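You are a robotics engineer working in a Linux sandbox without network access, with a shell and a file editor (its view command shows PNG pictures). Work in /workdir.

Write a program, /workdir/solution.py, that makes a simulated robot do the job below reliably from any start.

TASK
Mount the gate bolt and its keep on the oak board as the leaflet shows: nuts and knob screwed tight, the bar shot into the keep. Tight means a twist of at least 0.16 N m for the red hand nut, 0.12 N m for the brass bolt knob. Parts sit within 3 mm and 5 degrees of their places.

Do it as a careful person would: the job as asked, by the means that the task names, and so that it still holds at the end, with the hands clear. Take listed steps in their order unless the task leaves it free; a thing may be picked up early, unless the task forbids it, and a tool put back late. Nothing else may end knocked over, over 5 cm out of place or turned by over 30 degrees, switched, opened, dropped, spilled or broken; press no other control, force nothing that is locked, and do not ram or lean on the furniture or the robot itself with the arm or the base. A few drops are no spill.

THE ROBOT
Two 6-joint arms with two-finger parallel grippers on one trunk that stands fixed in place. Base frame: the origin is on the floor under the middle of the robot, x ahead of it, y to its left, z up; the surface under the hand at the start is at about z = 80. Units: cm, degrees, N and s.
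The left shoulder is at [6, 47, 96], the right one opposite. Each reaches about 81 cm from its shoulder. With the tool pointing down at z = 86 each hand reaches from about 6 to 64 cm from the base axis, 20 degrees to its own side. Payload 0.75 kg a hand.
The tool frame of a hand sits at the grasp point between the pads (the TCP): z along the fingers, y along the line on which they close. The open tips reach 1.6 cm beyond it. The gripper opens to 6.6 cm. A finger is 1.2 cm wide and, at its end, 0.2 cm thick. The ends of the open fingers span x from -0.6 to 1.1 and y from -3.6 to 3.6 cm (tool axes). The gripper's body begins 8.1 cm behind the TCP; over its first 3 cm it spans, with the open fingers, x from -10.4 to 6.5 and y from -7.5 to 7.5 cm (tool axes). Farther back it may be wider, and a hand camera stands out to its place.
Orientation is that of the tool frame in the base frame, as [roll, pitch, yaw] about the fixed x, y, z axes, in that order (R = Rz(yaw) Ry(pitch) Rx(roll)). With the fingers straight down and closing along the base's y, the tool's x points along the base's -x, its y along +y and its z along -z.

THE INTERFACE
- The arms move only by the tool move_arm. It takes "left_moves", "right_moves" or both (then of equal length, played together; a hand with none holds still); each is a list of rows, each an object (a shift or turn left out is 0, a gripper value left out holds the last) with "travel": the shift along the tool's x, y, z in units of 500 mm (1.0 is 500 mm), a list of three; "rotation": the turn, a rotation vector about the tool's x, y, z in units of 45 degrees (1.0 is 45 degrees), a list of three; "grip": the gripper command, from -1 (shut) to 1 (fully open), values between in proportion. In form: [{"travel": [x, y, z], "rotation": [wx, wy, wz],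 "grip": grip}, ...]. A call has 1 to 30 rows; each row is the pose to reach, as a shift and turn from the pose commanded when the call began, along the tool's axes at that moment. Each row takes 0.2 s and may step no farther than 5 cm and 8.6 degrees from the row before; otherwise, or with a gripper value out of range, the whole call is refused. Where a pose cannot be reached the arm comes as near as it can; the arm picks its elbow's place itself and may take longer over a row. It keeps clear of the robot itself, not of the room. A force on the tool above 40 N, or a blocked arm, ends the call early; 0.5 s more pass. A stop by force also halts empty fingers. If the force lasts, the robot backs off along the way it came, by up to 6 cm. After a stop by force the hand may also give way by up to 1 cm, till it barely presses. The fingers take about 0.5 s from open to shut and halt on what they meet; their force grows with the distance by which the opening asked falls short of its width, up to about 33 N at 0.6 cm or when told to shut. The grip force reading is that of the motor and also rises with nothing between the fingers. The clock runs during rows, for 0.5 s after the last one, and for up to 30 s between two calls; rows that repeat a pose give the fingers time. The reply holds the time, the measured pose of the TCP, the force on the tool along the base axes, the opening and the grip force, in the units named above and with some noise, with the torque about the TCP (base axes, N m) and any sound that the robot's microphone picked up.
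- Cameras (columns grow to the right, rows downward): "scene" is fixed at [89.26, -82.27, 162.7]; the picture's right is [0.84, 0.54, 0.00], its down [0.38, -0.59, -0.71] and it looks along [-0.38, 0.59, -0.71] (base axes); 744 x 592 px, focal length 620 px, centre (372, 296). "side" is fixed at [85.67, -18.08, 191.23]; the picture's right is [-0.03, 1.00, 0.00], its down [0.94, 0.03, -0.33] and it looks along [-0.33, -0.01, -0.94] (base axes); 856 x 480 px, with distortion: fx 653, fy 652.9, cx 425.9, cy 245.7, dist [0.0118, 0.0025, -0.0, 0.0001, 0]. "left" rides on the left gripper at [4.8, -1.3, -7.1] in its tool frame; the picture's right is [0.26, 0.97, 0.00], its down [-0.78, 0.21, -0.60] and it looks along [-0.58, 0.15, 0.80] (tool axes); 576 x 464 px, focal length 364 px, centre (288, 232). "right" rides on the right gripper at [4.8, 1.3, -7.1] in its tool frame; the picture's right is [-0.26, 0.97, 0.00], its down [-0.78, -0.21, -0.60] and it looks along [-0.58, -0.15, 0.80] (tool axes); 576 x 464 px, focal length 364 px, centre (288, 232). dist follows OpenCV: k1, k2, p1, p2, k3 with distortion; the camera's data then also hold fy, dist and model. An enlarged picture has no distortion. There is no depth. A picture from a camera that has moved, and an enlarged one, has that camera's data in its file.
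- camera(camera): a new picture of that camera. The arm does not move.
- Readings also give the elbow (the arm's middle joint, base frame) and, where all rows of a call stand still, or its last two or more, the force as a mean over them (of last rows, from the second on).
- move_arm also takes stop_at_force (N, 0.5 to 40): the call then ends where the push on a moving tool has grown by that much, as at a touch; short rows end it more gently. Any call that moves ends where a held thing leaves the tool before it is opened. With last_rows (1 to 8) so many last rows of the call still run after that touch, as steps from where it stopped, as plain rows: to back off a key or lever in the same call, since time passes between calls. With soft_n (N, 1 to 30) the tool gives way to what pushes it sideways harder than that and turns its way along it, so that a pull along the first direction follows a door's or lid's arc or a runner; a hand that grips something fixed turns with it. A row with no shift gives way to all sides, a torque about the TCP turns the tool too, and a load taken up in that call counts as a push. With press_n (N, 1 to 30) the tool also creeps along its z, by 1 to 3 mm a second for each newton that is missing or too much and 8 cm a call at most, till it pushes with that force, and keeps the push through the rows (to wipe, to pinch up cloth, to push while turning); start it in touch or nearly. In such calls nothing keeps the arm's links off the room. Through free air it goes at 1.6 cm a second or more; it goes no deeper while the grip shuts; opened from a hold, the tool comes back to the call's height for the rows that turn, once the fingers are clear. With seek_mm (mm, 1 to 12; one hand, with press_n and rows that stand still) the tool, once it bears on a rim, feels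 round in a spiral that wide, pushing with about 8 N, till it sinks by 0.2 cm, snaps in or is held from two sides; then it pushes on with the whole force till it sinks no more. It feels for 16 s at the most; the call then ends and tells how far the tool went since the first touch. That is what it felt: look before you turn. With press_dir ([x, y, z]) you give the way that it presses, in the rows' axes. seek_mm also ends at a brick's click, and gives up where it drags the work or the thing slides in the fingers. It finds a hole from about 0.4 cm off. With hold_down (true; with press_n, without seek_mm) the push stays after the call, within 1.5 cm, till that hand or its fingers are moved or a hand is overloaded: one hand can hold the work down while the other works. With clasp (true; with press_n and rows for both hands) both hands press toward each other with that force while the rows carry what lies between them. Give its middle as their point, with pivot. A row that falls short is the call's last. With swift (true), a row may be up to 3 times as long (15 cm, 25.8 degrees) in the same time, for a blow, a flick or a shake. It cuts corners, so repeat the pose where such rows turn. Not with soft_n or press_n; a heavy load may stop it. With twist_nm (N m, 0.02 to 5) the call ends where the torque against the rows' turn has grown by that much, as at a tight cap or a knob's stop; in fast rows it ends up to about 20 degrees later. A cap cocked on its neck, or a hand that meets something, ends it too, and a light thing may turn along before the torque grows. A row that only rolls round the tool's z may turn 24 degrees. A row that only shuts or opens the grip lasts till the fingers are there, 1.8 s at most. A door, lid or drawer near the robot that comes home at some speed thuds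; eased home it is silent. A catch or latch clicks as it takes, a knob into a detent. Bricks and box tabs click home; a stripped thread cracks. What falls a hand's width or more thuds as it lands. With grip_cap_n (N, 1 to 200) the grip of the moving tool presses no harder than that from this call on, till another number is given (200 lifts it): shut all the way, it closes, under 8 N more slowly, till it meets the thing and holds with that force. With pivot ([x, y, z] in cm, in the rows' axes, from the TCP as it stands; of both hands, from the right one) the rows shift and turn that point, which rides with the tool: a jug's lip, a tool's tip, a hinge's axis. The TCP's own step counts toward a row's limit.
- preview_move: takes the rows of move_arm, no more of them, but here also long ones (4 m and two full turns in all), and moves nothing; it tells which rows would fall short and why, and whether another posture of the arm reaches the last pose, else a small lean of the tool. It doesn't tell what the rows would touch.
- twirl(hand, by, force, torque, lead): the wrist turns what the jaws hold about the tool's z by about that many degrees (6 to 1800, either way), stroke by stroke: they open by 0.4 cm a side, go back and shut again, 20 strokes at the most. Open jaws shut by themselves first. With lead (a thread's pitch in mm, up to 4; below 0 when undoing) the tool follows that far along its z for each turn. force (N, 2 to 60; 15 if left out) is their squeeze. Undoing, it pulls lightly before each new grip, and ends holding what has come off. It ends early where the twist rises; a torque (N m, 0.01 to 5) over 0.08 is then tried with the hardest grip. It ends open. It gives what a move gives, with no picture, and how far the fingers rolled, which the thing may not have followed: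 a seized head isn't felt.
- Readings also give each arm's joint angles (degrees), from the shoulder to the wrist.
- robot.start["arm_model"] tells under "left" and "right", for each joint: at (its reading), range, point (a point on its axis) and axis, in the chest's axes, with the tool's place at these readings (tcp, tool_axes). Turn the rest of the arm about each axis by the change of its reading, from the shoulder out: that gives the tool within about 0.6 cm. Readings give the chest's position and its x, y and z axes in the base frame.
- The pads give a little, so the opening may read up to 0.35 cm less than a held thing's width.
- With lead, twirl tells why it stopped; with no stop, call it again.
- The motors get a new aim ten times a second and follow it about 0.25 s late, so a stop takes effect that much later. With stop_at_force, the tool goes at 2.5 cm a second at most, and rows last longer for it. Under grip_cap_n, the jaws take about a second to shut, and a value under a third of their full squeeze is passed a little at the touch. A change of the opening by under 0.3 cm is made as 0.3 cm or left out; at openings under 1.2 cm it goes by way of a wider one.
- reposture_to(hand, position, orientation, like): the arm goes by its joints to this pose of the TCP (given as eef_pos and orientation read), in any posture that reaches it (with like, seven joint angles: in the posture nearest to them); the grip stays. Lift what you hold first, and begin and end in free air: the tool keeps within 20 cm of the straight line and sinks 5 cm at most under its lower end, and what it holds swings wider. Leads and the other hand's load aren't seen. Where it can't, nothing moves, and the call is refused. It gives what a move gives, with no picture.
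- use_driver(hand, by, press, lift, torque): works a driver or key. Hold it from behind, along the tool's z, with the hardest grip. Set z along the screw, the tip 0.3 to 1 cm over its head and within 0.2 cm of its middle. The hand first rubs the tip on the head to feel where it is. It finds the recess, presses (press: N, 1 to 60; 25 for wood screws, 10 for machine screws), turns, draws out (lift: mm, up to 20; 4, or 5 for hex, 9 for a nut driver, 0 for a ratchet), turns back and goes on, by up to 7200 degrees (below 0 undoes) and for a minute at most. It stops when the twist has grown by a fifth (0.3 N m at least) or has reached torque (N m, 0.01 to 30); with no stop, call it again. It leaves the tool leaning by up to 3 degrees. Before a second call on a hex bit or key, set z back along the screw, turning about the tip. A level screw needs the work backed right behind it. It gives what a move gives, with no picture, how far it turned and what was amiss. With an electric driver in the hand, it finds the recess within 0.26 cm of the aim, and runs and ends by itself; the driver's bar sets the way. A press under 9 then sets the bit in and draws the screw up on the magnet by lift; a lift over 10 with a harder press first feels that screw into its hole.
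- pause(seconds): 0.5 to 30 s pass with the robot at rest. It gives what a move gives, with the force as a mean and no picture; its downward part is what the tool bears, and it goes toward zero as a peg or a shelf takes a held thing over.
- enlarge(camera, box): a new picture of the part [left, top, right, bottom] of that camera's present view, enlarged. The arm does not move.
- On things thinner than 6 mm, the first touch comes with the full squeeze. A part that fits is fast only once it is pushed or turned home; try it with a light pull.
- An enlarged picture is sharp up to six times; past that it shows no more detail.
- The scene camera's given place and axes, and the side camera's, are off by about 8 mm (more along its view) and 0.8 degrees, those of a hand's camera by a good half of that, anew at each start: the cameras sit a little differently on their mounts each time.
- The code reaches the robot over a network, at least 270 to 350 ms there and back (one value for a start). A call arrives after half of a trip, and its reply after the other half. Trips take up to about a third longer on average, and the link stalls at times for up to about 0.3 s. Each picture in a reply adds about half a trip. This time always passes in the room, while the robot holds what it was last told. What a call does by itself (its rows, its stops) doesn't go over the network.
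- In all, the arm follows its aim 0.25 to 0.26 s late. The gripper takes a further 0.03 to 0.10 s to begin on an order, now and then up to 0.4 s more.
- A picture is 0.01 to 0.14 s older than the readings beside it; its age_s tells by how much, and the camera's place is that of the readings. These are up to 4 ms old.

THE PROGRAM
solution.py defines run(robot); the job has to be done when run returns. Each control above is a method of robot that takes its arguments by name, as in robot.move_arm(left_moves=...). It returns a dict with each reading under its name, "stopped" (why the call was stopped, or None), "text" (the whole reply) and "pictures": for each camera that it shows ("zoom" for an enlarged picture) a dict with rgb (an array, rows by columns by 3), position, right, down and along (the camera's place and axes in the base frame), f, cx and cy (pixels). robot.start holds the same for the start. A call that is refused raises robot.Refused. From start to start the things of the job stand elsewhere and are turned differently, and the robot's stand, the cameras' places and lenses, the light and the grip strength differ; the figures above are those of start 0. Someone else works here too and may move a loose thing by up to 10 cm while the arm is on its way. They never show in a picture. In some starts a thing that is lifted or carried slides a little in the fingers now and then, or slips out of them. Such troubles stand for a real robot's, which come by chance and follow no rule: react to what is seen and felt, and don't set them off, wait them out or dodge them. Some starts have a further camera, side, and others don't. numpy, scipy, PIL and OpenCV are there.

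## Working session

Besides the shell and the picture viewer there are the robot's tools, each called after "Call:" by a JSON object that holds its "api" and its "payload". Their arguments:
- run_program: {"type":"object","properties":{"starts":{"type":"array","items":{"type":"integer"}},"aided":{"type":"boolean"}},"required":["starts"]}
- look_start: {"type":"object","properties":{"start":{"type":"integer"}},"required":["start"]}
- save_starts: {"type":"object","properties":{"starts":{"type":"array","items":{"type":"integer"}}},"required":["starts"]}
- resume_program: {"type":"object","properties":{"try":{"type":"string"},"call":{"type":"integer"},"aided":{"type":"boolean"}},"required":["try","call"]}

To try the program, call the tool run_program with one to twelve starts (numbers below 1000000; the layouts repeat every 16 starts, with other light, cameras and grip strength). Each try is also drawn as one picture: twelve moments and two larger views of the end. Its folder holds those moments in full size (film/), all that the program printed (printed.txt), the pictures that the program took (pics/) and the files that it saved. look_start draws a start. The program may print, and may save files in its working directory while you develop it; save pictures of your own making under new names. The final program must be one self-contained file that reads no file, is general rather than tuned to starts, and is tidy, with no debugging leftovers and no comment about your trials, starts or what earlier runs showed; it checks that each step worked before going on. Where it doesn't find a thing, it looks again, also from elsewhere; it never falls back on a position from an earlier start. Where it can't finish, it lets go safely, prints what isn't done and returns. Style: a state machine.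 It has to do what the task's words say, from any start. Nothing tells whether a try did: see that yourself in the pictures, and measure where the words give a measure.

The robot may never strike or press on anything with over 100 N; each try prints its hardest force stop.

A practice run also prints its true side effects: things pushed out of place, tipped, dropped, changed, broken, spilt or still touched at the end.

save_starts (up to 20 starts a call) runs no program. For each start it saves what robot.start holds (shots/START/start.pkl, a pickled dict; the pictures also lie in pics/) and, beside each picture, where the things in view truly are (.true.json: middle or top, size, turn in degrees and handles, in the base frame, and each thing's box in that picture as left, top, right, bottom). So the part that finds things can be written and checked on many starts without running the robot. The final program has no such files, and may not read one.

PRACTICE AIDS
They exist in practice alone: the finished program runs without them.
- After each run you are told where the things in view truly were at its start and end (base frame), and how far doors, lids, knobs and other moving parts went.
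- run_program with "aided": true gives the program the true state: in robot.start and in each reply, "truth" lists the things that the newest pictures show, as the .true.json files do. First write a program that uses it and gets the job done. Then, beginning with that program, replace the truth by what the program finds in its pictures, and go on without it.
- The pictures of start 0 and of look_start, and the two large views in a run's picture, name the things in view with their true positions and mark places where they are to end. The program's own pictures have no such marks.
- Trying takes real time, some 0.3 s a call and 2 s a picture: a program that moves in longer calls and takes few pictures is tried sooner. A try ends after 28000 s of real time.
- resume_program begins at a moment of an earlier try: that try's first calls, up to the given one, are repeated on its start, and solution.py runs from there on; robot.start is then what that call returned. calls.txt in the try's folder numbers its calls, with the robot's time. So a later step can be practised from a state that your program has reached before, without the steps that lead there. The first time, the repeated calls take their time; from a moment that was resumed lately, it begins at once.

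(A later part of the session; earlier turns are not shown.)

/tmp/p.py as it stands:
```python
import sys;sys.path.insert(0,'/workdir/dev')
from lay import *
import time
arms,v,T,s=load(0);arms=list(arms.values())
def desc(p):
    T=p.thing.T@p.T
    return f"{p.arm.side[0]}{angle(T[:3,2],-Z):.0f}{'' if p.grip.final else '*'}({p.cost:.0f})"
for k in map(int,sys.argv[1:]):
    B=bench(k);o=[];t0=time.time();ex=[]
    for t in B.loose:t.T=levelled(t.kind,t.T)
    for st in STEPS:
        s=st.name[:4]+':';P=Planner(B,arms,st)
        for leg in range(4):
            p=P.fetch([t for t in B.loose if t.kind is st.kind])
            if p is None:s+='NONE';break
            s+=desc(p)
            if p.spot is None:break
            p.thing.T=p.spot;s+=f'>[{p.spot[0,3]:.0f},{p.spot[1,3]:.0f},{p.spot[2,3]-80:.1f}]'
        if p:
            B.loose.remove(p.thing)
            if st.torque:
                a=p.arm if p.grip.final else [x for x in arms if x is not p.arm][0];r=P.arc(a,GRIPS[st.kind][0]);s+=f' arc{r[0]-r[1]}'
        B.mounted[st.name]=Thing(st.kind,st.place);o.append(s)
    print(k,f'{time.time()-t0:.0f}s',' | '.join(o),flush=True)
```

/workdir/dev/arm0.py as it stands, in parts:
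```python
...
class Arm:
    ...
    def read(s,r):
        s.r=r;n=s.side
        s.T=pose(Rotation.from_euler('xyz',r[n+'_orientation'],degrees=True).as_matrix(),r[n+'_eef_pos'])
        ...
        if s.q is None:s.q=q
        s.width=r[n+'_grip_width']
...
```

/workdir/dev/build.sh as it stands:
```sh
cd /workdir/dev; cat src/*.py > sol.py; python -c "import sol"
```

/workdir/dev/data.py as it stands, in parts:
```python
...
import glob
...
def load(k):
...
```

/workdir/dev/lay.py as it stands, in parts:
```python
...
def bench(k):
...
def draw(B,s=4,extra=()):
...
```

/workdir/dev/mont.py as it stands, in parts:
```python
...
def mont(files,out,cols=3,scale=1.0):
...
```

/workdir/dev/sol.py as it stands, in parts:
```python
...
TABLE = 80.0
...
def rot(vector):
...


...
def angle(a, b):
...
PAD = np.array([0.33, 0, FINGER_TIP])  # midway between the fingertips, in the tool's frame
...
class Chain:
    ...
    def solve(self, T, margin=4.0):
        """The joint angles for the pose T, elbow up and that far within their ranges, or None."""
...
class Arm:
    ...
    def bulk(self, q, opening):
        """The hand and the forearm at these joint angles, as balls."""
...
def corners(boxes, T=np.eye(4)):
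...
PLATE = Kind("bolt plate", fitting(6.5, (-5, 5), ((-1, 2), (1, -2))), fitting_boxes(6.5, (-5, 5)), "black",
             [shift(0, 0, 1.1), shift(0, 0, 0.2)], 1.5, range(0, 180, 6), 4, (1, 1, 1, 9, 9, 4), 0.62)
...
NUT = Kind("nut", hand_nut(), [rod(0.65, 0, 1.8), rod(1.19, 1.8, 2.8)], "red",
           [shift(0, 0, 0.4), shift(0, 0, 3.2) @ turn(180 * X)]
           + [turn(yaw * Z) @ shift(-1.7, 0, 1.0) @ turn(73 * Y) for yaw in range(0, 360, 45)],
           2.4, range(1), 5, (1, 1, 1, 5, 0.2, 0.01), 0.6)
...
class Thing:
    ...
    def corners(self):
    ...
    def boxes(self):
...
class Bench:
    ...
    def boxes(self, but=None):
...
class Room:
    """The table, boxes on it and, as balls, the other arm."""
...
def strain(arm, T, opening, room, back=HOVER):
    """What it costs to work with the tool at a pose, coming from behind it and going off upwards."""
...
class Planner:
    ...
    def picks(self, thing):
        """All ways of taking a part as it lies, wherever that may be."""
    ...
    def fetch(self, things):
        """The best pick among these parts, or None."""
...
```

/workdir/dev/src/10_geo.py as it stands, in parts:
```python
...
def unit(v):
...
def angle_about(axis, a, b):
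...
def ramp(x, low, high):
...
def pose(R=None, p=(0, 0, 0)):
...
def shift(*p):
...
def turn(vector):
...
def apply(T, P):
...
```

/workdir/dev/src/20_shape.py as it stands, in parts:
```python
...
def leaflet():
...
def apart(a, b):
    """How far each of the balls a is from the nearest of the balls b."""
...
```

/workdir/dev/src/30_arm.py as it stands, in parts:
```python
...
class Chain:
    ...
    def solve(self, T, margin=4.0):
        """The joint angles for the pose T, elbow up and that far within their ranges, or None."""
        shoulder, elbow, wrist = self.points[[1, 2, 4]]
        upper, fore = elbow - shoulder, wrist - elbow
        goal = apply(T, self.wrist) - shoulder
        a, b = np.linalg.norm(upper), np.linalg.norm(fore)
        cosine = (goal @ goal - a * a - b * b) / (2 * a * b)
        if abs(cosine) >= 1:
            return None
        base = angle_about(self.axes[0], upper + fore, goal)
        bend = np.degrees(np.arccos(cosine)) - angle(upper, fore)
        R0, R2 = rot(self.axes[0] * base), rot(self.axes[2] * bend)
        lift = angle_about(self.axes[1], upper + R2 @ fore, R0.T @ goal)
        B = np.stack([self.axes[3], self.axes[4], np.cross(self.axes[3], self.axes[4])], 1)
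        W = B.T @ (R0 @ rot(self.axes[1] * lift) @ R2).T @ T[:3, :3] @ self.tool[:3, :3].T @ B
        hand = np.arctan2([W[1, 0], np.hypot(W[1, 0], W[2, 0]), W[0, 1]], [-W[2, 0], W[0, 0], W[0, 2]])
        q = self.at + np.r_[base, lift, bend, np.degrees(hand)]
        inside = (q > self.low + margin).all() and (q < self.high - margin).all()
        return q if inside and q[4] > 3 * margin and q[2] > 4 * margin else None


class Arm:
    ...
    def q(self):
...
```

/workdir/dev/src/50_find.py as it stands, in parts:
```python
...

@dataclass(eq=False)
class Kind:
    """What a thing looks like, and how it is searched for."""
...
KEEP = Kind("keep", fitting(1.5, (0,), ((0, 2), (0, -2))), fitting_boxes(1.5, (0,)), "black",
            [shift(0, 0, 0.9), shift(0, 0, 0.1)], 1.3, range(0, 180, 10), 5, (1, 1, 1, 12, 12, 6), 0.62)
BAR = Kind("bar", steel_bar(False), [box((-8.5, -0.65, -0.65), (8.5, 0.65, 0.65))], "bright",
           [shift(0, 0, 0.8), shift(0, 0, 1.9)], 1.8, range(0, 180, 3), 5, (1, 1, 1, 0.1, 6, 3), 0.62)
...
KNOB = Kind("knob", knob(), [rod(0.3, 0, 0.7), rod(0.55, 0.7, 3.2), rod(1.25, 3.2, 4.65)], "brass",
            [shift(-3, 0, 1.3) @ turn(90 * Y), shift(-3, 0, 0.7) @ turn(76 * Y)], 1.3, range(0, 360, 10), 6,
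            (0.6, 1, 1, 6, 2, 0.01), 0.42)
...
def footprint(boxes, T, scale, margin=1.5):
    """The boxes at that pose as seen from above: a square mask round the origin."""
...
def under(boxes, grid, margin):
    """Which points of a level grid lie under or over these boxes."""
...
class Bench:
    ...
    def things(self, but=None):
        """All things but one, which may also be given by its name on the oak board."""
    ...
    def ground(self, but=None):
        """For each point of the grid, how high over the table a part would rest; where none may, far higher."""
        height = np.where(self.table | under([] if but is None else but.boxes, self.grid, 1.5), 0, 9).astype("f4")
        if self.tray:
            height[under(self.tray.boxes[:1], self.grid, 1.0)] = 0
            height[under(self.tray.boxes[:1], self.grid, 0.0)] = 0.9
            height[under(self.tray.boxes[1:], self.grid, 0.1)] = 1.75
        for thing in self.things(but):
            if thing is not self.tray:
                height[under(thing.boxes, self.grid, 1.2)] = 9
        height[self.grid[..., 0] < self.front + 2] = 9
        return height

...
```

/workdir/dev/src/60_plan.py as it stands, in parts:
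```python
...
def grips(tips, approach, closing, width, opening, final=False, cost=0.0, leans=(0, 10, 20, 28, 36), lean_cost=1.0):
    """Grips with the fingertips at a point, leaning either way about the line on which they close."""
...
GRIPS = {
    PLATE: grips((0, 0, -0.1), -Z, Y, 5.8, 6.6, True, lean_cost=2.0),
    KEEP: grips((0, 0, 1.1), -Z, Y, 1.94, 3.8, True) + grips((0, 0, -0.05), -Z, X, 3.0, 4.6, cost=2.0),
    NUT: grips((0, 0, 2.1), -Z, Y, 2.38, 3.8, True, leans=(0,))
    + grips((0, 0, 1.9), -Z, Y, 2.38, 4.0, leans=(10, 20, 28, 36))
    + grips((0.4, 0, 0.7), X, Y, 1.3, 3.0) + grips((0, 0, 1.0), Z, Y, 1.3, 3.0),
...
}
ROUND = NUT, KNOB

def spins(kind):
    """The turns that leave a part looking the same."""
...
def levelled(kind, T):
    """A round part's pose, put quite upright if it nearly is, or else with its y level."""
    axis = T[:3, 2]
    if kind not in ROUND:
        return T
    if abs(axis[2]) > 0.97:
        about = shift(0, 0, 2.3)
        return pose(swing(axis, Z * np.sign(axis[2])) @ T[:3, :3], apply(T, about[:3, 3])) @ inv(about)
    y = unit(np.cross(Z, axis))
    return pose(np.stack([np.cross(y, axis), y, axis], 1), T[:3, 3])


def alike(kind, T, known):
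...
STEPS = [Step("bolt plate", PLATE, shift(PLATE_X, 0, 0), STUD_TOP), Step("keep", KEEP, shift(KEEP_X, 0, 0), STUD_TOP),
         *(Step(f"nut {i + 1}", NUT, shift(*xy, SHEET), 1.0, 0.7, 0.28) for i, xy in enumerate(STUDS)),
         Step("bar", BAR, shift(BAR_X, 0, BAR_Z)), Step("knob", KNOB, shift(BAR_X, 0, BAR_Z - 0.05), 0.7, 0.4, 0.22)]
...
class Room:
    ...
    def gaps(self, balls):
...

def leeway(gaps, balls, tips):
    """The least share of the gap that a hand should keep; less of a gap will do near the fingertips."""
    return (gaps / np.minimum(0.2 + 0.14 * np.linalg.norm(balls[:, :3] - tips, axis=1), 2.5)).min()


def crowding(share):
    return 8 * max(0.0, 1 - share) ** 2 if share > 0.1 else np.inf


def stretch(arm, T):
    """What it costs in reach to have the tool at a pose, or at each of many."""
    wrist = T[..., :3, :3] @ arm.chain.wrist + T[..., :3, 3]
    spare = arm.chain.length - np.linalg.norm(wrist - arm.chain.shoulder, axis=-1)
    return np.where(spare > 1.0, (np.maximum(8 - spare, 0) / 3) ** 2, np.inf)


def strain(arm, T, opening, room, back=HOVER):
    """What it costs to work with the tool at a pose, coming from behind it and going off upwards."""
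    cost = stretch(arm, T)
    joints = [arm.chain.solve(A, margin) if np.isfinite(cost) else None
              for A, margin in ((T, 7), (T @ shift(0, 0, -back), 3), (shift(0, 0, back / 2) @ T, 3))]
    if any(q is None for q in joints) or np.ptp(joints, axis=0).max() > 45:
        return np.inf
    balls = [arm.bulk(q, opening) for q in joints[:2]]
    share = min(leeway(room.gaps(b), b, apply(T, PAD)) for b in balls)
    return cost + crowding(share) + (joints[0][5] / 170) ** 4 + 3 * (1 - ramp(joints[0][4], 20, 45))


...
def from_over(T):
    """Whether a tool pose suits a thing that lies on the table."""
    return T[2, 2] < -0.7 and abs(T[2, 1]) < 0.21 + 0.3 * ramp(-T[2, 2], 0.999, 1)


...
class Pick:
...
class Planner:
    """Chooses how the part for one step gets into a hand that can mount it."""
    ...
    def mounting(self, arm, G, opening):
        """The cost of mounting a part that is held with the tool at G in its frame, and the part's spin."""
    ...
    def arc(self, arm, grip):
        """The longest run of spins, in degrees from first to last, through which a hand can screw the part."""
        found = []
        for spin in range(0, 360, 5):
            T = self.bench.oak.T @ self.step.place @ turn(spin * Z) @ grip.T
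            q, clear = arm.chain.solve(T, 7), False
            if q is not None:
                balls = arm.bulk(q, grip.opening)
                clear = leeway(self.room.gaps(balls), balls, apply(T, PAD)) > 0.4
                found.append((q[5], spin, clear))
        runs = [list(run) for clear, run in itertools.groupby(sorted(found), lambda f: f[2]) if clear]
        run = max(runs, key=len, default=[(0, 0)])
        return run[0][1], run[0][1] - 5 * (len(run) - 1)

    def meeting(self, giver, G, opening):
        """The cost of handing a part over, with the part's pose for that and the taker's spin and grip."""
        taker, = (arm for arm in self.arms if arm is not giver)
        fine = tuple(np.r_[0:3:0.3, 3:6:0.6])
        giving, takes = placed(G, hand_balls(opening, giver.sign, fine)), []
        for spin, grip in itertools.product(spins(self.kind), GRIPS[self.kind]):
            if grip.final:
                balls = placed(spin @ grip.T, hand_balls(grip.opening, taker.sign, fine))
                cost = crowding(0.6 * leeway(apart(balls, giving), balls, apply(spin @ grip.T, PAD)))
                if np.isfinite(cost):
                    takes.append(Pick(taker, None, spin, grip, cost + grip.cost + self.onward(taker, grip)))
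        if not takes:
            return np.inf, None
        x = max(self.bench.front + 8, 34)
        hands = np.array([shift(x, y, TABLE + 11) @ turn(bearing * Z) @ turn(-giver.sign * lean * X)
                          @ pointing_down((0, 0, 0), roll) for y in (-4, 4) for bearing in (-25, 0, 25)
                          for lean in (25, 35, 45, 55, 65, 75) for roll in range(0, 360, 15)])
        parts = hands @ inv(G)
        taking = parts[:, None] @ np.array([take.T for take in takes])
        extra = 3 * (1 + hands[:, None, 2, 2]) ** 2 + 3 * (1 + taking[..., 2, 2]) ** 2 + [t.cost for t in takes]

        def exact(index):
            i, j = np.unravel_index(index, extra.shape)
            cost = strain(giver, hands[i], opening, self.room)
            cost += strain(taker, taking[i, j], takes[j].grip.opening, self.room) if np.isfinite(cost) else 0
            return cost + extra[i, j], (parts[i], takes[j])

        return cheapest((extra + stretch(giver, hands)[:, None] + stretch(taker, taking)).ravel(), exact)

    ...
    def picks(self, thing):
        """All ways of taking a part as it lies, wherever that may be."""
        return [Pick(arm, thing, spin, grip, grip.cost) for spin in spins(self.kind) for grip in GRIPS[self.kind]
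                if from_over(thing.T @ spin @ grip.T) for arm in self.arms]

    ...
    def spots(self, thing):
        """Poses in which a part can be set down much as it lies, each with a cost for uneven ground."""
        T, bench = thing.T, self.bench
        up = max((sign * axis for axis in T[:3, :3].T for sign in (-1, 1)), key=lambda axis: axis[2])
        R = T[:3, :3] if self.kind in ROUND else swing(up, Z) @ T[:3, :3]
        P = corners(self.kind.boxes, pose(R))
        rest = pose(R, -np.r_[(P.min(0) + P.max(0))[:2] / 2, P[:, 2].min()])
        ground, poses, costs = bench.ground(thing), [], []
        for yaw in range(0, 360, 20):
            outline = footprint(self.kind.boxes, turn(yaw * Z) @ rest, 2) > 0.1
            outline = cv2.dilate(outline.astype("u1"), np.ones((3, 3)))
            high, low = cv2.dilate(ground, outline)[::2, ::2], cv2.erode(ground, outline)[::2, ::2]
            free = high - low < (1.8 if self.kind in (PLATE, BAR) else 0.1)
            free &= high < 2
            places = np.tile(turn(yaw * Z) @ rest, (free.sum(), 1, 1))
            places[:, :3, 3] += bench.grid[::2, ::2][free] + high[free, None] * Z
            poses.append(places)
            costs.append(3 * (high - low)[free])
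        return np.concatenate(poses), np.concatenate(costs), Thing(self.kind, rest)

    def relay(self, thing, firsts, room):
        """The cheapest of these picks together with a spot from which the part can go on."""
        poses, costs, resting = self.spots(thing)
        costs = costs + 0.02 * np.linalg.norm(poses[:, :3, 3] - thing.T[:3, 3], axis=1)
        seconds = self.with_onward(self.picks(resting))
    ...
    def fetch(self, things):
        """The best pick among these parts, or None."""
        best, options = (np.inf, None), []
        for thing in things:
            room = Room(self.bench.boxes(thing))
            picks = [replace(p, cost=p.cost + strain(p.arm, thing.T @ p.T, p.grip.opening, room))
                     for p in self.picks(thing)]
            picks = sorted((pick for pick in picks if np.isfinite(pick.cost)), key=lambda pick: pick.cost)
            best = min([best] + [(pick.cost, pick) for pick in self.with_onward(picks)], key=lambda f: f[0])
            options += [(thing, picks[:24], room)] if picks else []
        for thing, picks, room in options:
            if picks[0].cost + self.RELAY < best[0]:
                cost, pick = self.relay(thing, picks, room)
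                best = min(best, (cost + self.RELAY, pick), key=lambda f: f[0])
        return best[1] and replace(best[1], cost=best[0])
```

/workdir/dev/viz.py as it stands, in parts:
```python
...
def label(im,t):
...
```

```bash
cd /workdir; python - <<'E'
p='/workdir/dev/src/60_plan.py';s=open(p).read()
s=s.replace('''def leeway(gaps, balls, tips):
    """The least share of the gap that a hand should keep; less of a gap will do near the fingertips."""
    return (gaps / np.minimum(0.2 + 0.14 * np.linalg.norm(balls[:, :3] - tips, axis=1), 2.5)).min()
''','''def leeway(gaps, balls, T):
    """The least share of the gap that a hand at T should keep; the fingertips may all but touch."""
    back = (apply(T, PAD) - balls[:, :3]) @ T[:3, 2]
    slack = np.maximum(0.5 - 0.2 * back, 0)
    return ((gaps + slack) / (np.clip(0.2 + 0.16 * back, 0.2, 2.5) + slack)).min()
''')
s=s.replace("leeway(room.gaps(b), b, apply(T, PAD))","leeway(room.gaps(b), b, T)").replace("balls, apply(T, PAD)) > 0.4","balls, T) > 0.35").replace("crowding(0.6 * leeway(apart(balls, giving), balls, apply(spin @ grip.T, PAD)))","crowding(leeway(apart(balls, giving) - 0.5, balls, spin @ grip.T))")
s=s.replace("return 8 * max(0.0, 1 - share) ** 2","return 12 * max(0.0, 1 - share) ** 2")
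s=s.replace("abs(T[2, 1]) < 0.21 + 0.3 * ramp(-T[2, 2], 0.999, 1)","abs(T[2, 1]) < 0.36")
s=s.replace('''    y = unit(np.cross(Z, axis))
    return pose(np.stack([np.cross(y, axis), y, axis], 1), T[:3, 3])
''','''    y = unit(np.cross(Z, axis))
    T = pose(np.stack([np.cross(y, axis), y, axis], 1), T[:3, 3])
    return shift(0, 0, max(0.0, TABLE - 0.3 - corners(kind.boxes, T)[:, 2].min())) @ T
''')
s=s.replace('''            costs.append(3 * (high - low)[free])''','''            costs.append(3 * (high - low)[free] + 2 * ramp(-places[:, 0, 3], -bench.front - 10, -bench.front - 3))''')
s=s.replace("+ grips((0, 0, 1.9), -Z, Y, 2.38, 4.0, leans=(10, 20, 28, 36))","+ grips((0, 0, 1.9), -Z, Y, 2.38, 4.0, cost=0.3, leans=(10, 20, 28, 36))")
s=s.replace('''        return [Pick(arm, thing, spin, grip, grip.cost) for spin in spins(self.kind) for grip in GRIPS[self.kind]
''','''        lying = self.kind in ROUND and abs(thing.T[2, 2]) < 0.97
        return [Pick(arm, thing, spin, grip, grip.cost)
                for spin in spins(self.kind)[:1 if lying else None] for grip in GRIPS[self.kind]
''')
open(p,'w').write(s)
E
bash dev/build.sh; cat > /tmp/q.py <<'E'
import sys;sys.path.insert(0,'/workdir/dev')
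from lay import *
for k in (3,12,2,4,0):
    arms,v,T,s=load(k);arms=list(arms.values())
    B=bench(k);B.loose=[]
    for st in STEPS[:4]:B.mounted[st.name]=Thing(st.kind,st.place)
    print(k,[ (n,t[0]['centre'],t[0]['yaw'],t[0]['size']) for n,t in T.items() if 'leaf' in n or 'oak' in n],B.leaflet.T[:3,3],angle_about(Z,X,B.leaflet.T[:3,0]),B.oak.T[:3,3])
    O=B.oak.T;o=[]
    for d in (0,1,1.5,2,2.5,3):
        B.oak.T=O@shift(-d,0,0);r=Planner(B,arms,STEPS[4]).arc(arms[0],GRIPS[NUT][0]);o.append(r[0]-r[1])
    print(o)
E
python /tmp/q.py; (python /tmp/p.py 4 5 6 1 > /tmp/o1 2>&1 & python /tmp/p.py 10 13 15 9 > /tmp/o2 2>&1; wait); cat /tmp/o1 /tmp/o2
```

```text
3 [('oak sample board', [40.0, -25.0, 82.4], -90.0, [21.0, 10.0, 4.8]), ('gate bolt leaflet', [40.1, -60.4, 93.3], -91.0, [42.0, 19.3, 26.5])] [ 39.48 -60.85  80.22] -91.74514930352795 [ 39.63 -25.56  83.42]
[130, 230, 235, 235, 240, 245]
12 [('oak sample board', [45.0, -10.0, 82.4], -90.0, [21.0, 10.0, 4.8]), ('gate bolt leaflet', [42.1, -44.0, 93.3], -94.0, [42.0, 19.3, 26.5])] [ 42.47 -44.24  80.22] -94.39321223268212 [ 45.55 -10.46  83.4 ]
[30, 50, 70, 140, 160, 255]
2 [('oak sample board', [45.0, -10.0, 82.4], -90.0, [21.0, 10.0, 4.8]), ('gate bolt leaflet', [44.3, -47.1, 93.3], -90.0, [42.0, 19.3, 26.5])] [ 43.72 -47.36  80.04] -90.54195393644 [ 44.63 -10.27  83.49]
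[250, 255, 260, 260, 265, 275]
4 [('oak sample board', [45.0, -30.0, 82.4], -90.0, [21.0, 10.0, 4.8])] [ 44.67 -68.23  80.09] -87.27675187767774 [ 45.24 -30.32  83.61]
[235, 240, 245, 255, 335, 330]
0 [('oak sample board', [40.0, -15.0, 82.4], -90.0, [21.0, 10.0, 4.8]), ('gate bolt leaflet', [37.7, -52.7, 93.3], -93.0, [42.0, 19.3, 26.5])] [ 38.8  -52.33  79.99] -92.85766157423794 [ 40.63 -14.64  83.39]
[250, 260, 265, 270, 280, 330]
4 12s bolt:NONE | keep:r10(1) | nut :r0(0) arc330 | nut :r20*(6)>[42,-10,0.9]r0(0) arc330 | nut :r28*(9)>[42,-11,0.9]r0(0) arc235 | bar:l1*(12) | knob:r5*(16)>[35,0,1.8]l5*(10) arc335
5 5s bolt:l15(13)>[37,7,1.8]r20(5) | keep:r0(0) | nut :r0(2) arc330 | nut :r0(4) arc330 | nut :r20*(6)>[43,-11,0.9]r0(0) arc250 | bar:r14(4) | knob:r9*(15)>[34,-0,2.2]l1*(10) arc330
6 10s bolt:l21(20)>[47,5,1.8]r28(8) | keep:r1(4) | nut :l10*(9)>[35,-0,0.9]r0(3) arc330 | nut :l20*(8)>[37,-5,0.0]r0(0) arc330 | nut :r36*(11)>[54,-26,0.0]r0(1) arc330 | bar:l35(5) | knob:l27*(16)>[45,16,2.1]l1*(9) arc330
1 4s bolt:l10(12)>[42,3,0.9]r20(4) | keep:r5(1) | nut :r0(0) arc335 | nut :r0(0) arc330 | nut :r0(4) arc250 | bar:r21(3) | knob:r13*(18)>[29,2,2.0]l3*(9) arc330
10 7s bolt:l21(8)>[29,1,0.9]r0(0) | keep:r32(4) | nut :l0(5)>[29,1,0.9]r0(0) arc335 | nut :l0(5)>[29,1,0.9]r0(0) arc330 | nut :l10*(6)>[30,1,0.9]r0(0) arc255 | bar:l20(2) | knob:l4*(9) arc330
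13 4s bolt:l24(16)>[45,-1,1.8]r20(4) | keep:r1(0) | nut :r0(0) arc330 | nut :r0(0) arc330 | nut :l10*(7)>[37,-2,0.9]r0(1) arc330 | bar:l10(9)>[39,1,2.4]r20(2) | knob:l1*(10) arc330
15 6s bolt:l14(15)>[32,15,1.8]r28(8) | keep:r11(0) | nut :l0(6)>[31,1,0.9]r0(1) arc335 | nut :l10*(6)>[31,-4,0.0]r0(0) arc330 | nut :l28*(9)>[31,-4,0.0]r0(0) arc330 | bar:l27(3) | knob:l15*(9) arc335
9 17s bolt:l32(10) | keep:r18(0) | nut :l0(5)>[29,1,0.9]r0(0) arc330 | nut :l0(5)>[29,1,0.9]r0(0) arc330 | nut :l28*(10)>[30,1,0.9]r0(0) arc330 | bar:l25*(13) | knob:l1*(9) arc330
```

```bash
cd /workdir; cat > /tmp/q.py <<'E'
import sys;sys.path.insert(0,'/workdir/dev')
from lay import *
import sol,time
arms,v,T,s=load(0);arms=list(arms.values())
B=bench(4);st=STEPS[0];t=B.loose[0]
P=Planner(B,arms,st);room=Room(B.boxes(t))
for p in P.picks(t):
    T=t.T@p.T;q=p.arm.chain.solve(T)
    if q is not None:
        b=p.arm.bulk(q,p.grip.opening);g=room.gaps(b);print(f"{p.arm.side[0]}{angle(T[:3,2],-Z):.0f} g{g.min():.2f}@{g.argmin()} {strain(p.arm,T,p.grip.opening,room):.0f}",end='; ')
    else:print(p.arm.side[0],end=' ')
C=sol.cheapest
def ch(b,e,limit=150):
    if len(b)>5000 and limit==150:
        print('n',np.isfinite(b).sum(),np.sort(b)[[0,10,100,500]]);limit=2000
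    return C(b,e,limit)
sol.cheapest=ch
t0=time.time();p=P.fetch([t]);print(p and (p.cost,p.spot),time.time()-t0)
ims=[]
for k in (4,1,5,6,8,12,13,15):
    B=bench(k);t=B.loose[0];p=Planner(B,arms,st).fetch([t]);ims.append(label(draw(B,5,[Thing(PLATE,p.spot)] if p and p.spot is not None else []),str(k)))
mont(ims,'/tmp/a.png',3,1)
E
python /tmp/q.py
```

```text
r l r l r l r l r l r l r l r l r l r l r l r l r l r l r l r l r l r l None 0.0015420913696289062
n 1168 [ 6.96  7.73  9.74 13.28]
n 984 [ 8.62  9.28 12.93 17.91]
n 6 [15.85   inf   inf   inf]
n 175 [10.13 11.3  17.5    inf]
n 15022 [10.78 11.8  15.39 15.56]
n 116 [11.42 17.33 25.51   inf]
n 11542 [11.19 12.46 14.93 14.98]
```

View /tmp/a.png

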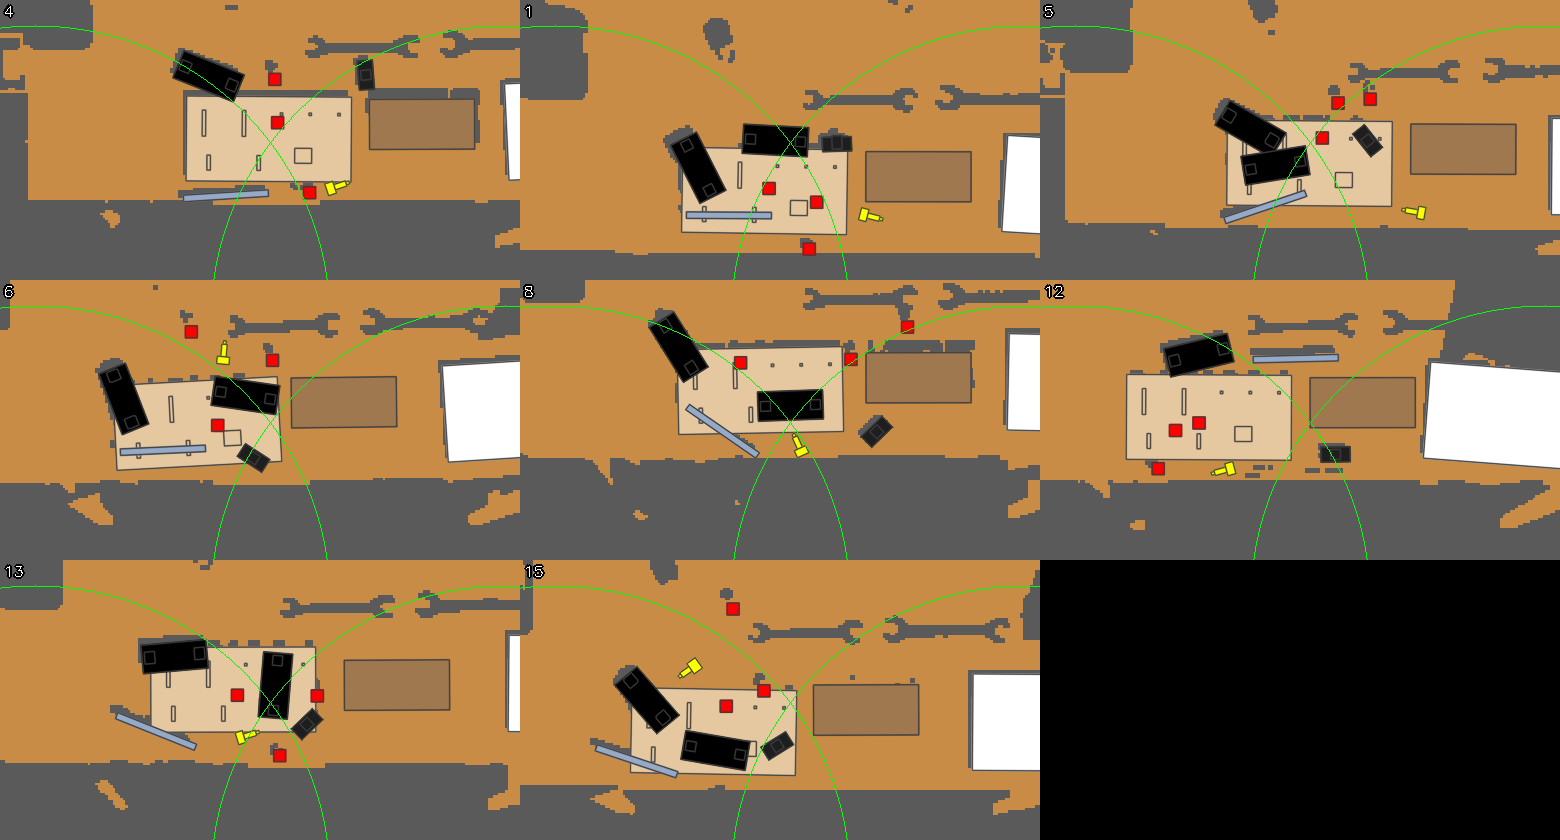

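```bash
cd /workdir; python - <<'E'
p='/workdir/dev/src/60_plan.py';s=open(p).read()
a=s.index("@dataclass(eq=False)\nclass Grip:");b=s.index("ROUND = NUT, KNOB")
s=s[:a]+'''MOUNT, GIVE, CARRY = "mount", "give", "carry"


@dataclass(eq=False)
class Grip:
    T: np.ndarray  # the tool's pose in the part's frame
    width: float
    opening: float
    use: str  # to mount the part, to give it to the other hand, or only to carry it elsewhere
    cost: float


def grips(use, tips, approach, closing, width, opening, cost=0.0, leans=(0, 10, 20, 28, 36), lean_cost=1.0):
    """Grips with the fingertips at a point, leaning either way about the line on which they close."""
    R = np.stack([np.cross(closing, approach), closing, approach], 1)
    return [Grip(pose(R, tips) @ shift(0, 0, -0.3 * np.sin(np.radians(abs(lean)))) @ turn(lean * Y) @ shift(-PAD),
                 width, opening, use, cost + lean_cost * (lean / 20) ** 2)
            for lean in sorted({sign * lean for lean in leans for sign in (-1, 1)})]


GRIPS = {
    PLATE: grips(MOUNT, (0, 0, -0.1), -Z, Y, 5.8, 6.6, lean_cost=2.0)
    + [grip for x in (-2.5, 0, 2.5) for slant in (-8, 0, 8) if x or slant
       for grip in grips(CARRY, (x, 0, -0.1 - abs(slant) / 20), rot(slant * X) @ -Z, rot(slant * X) @ Y, 5.8, 6.6,
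                         1.2 * abs(x) + abs(slant) / 4, lean_cost=2.0)],
    KEEP: grips(MOUNT, (0, 0, 1.1), -Z, Y, 1.94, 3.8) + grips(CARRY, (0, 0, -0.05), -Z, X, 3.0, 4.6, 2.0),
    NUT: grips(MOUNT, (0, 0, 2.1), -Z, Y, 2.38, 4.0, leans=(0,))
    + grips(CARRY, (0, 0, 1.9), -Z, Y, 2.38, 4.0, 0.3, leans=(10, 20, 28, 36))
    + grips(GIVE, (0.4, 0, 0.7), X, Y, 1.3, 3.0) + grips(GIVE, (0, 0, 1.0), Z, Y, 1.3, 3.0),
    KNOB: grips(MOUNT, (0, 0, 3.45), -Z, Y, 2.5, 4.1, leans=(0,)) + grips(GIVE, (0.4, 0, 1.7), X, Y, 1.1, 3.0),
    BAR: grips(MOUNT, (-1.2, 0, -0.3), -Z, Y, 1.3, 3.2)
    + [grip for x in (-2.2, 2.2) for approach, closing in ((Y, Z), (-Y, Z), (Z, Y))
       for grip in grips(GIVE, x * X + 0.35 * approach, approach, closing, 1.3, 3.2, leans=(0, 14, 28))],
}
'''+s[b:]
s=s.replace("            if grip.final:\n                balls","            if grip.use == MOUNT:\n                balls")
s=s.replace('''        if grip.final:
            return self.mounting(arm, grip.T, grip.opening)[0]
        return self.HANDOVER + self.meeting(arm, grip.T, grip.opening)[0]''','''        if grip.use == MOUNT:
            return self.mounting(arm, grip.T, grip.opening)[0]
        return self.HANDOVER + self.meeting(arm, grip.T, grip.opening)[0] if grip.use == GIVE else np.inf''')
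a=s.index("            outline = footprint(self.kind.boxes");b=s.index("        return np.concatenate(poses)")
s=s[:a]+'''            outline = footprint(self.kind.boxes, turn(yaw * Z) @ rest, 2) > 0.1
            wider = cv2.dilate(outline.astype("u1"), np.ones((3, 3)))
            high, low = cv2.dilate(ground, wider), cv2.erode(ground, wider)
            if self.kind in (PLATE, BAR):
                xy = (np.indices(outline.shape).T - len(outline) // 2) @ (rot(yaw * Z) @ R)[:2, :2]
                quarters = [outline & (a * xy[..., 0] > 1.5) & (b * xy[..., 1] > (1.5 if self.kind is PLATE else -9))
                            for a in (-1, 1) for b in (-1, 1)]
                low = np.min([cv2.dilate(ground, quarter.astype("u1")) for quarter in quarters], 0)
            free = (high < 4) & (high - low < (1.0 if self.kind in (PLATE, BAR) else 0.1))
            free[1::2] = free[:, 1::2] = False
            places = np.tile(turn(yaw * Z) @ rest, (free.sum(), 1, 1))
            places[:, :3, 3] += bench.grid[free] + high[free, None] * Z
            poses.append(places)
            costs.append(4 * (high - low)[free] + 2 * ramp(bench.front - bench.grid[free, 0], -10, -3))
'''+s[b:]
s=s.replace("picks[:24]","picks[:30]")
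open(p,'w').write(s)
p='/workdir/dev/src/30_arm.py';s=open(p).read()
s=s.replace("q[4] > 3 * margin and q[2] > 4 * margin","q[4] > 2.5 * margin and q[2] > 2.5 * margin")
open(p,'w').write(s)
p='/workdir/dev/src/50_find.py';s=open(p).read()
s=s.replace('''        for thing in self.things(but):
            if thing is not self.tray:
                height[under(thing.boxes, self.grid, 1.2)] = 9
''','''        for thing in self.things(but):
            if thing is not self.tray:
                height[under(thing.boxes, self.grid, 1.3)] = 9
''')
open(p,'w').write(s)
E
sed -i "s/p.grip.final/p.grip.use==MOUNT/g" /tmp/p.py; sed -i 's/spare > 1.0/spare > 0.7/' dev/src/60_plan.py; bash dev/build.sh; sed -i 's/for st in STEPS:/for st in STEPS[:int(__import__("os").environ.get("N",9))]:/' /tmp/p.py;  export N=1; (python /tmp/p.py 0 1 2 3 4 5 6 7 > /tmp/o1 2>&1 & python /tmp/p.py 8 9 10 11 12 13 14 15 > /tmp/o2 2>&1; wait); cat /tmp/o1 /tmp/o2
```

```text
0 0s bolt:l2(7)>[34,5,0.9]r10(3)
1 0s bolt:l10(11)>[39,3,1.8]r20(3)
2 1s bolt:l29(14)
3 0s bolt:l18(7)>[36,-4,1.8]r0(0)
4 0s bolt:l13*(14)>[39,1,1.8]r10(2)
5 0s bolt:l15(10)>[40,6,1.8]r20(4)
6 0s bolt:l21(18)>[47,5,1.8]r28(8)
7 1s bolt:l20(5)
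8 0s bolt:l11(12)>[45,-0,1.8]r20(4)
9 0s bolt:l32(10)
10 1s bolt:l21(5)>[29,1,0.9]r0(0)
11 1s bolt:l21(6)>[34,-3,0.9]r0(0)
12 0s bolt:l10(13)>[37,7,1.8]r20(3)
13 0s bolt:l30(14)>[46,-3,1.8]r10(5)
14 0s bolt:l9(10)>[35,2,1.8]r10(1)
15 1s bolt:l14(13)>[33,15,1.8]r28(9)
```

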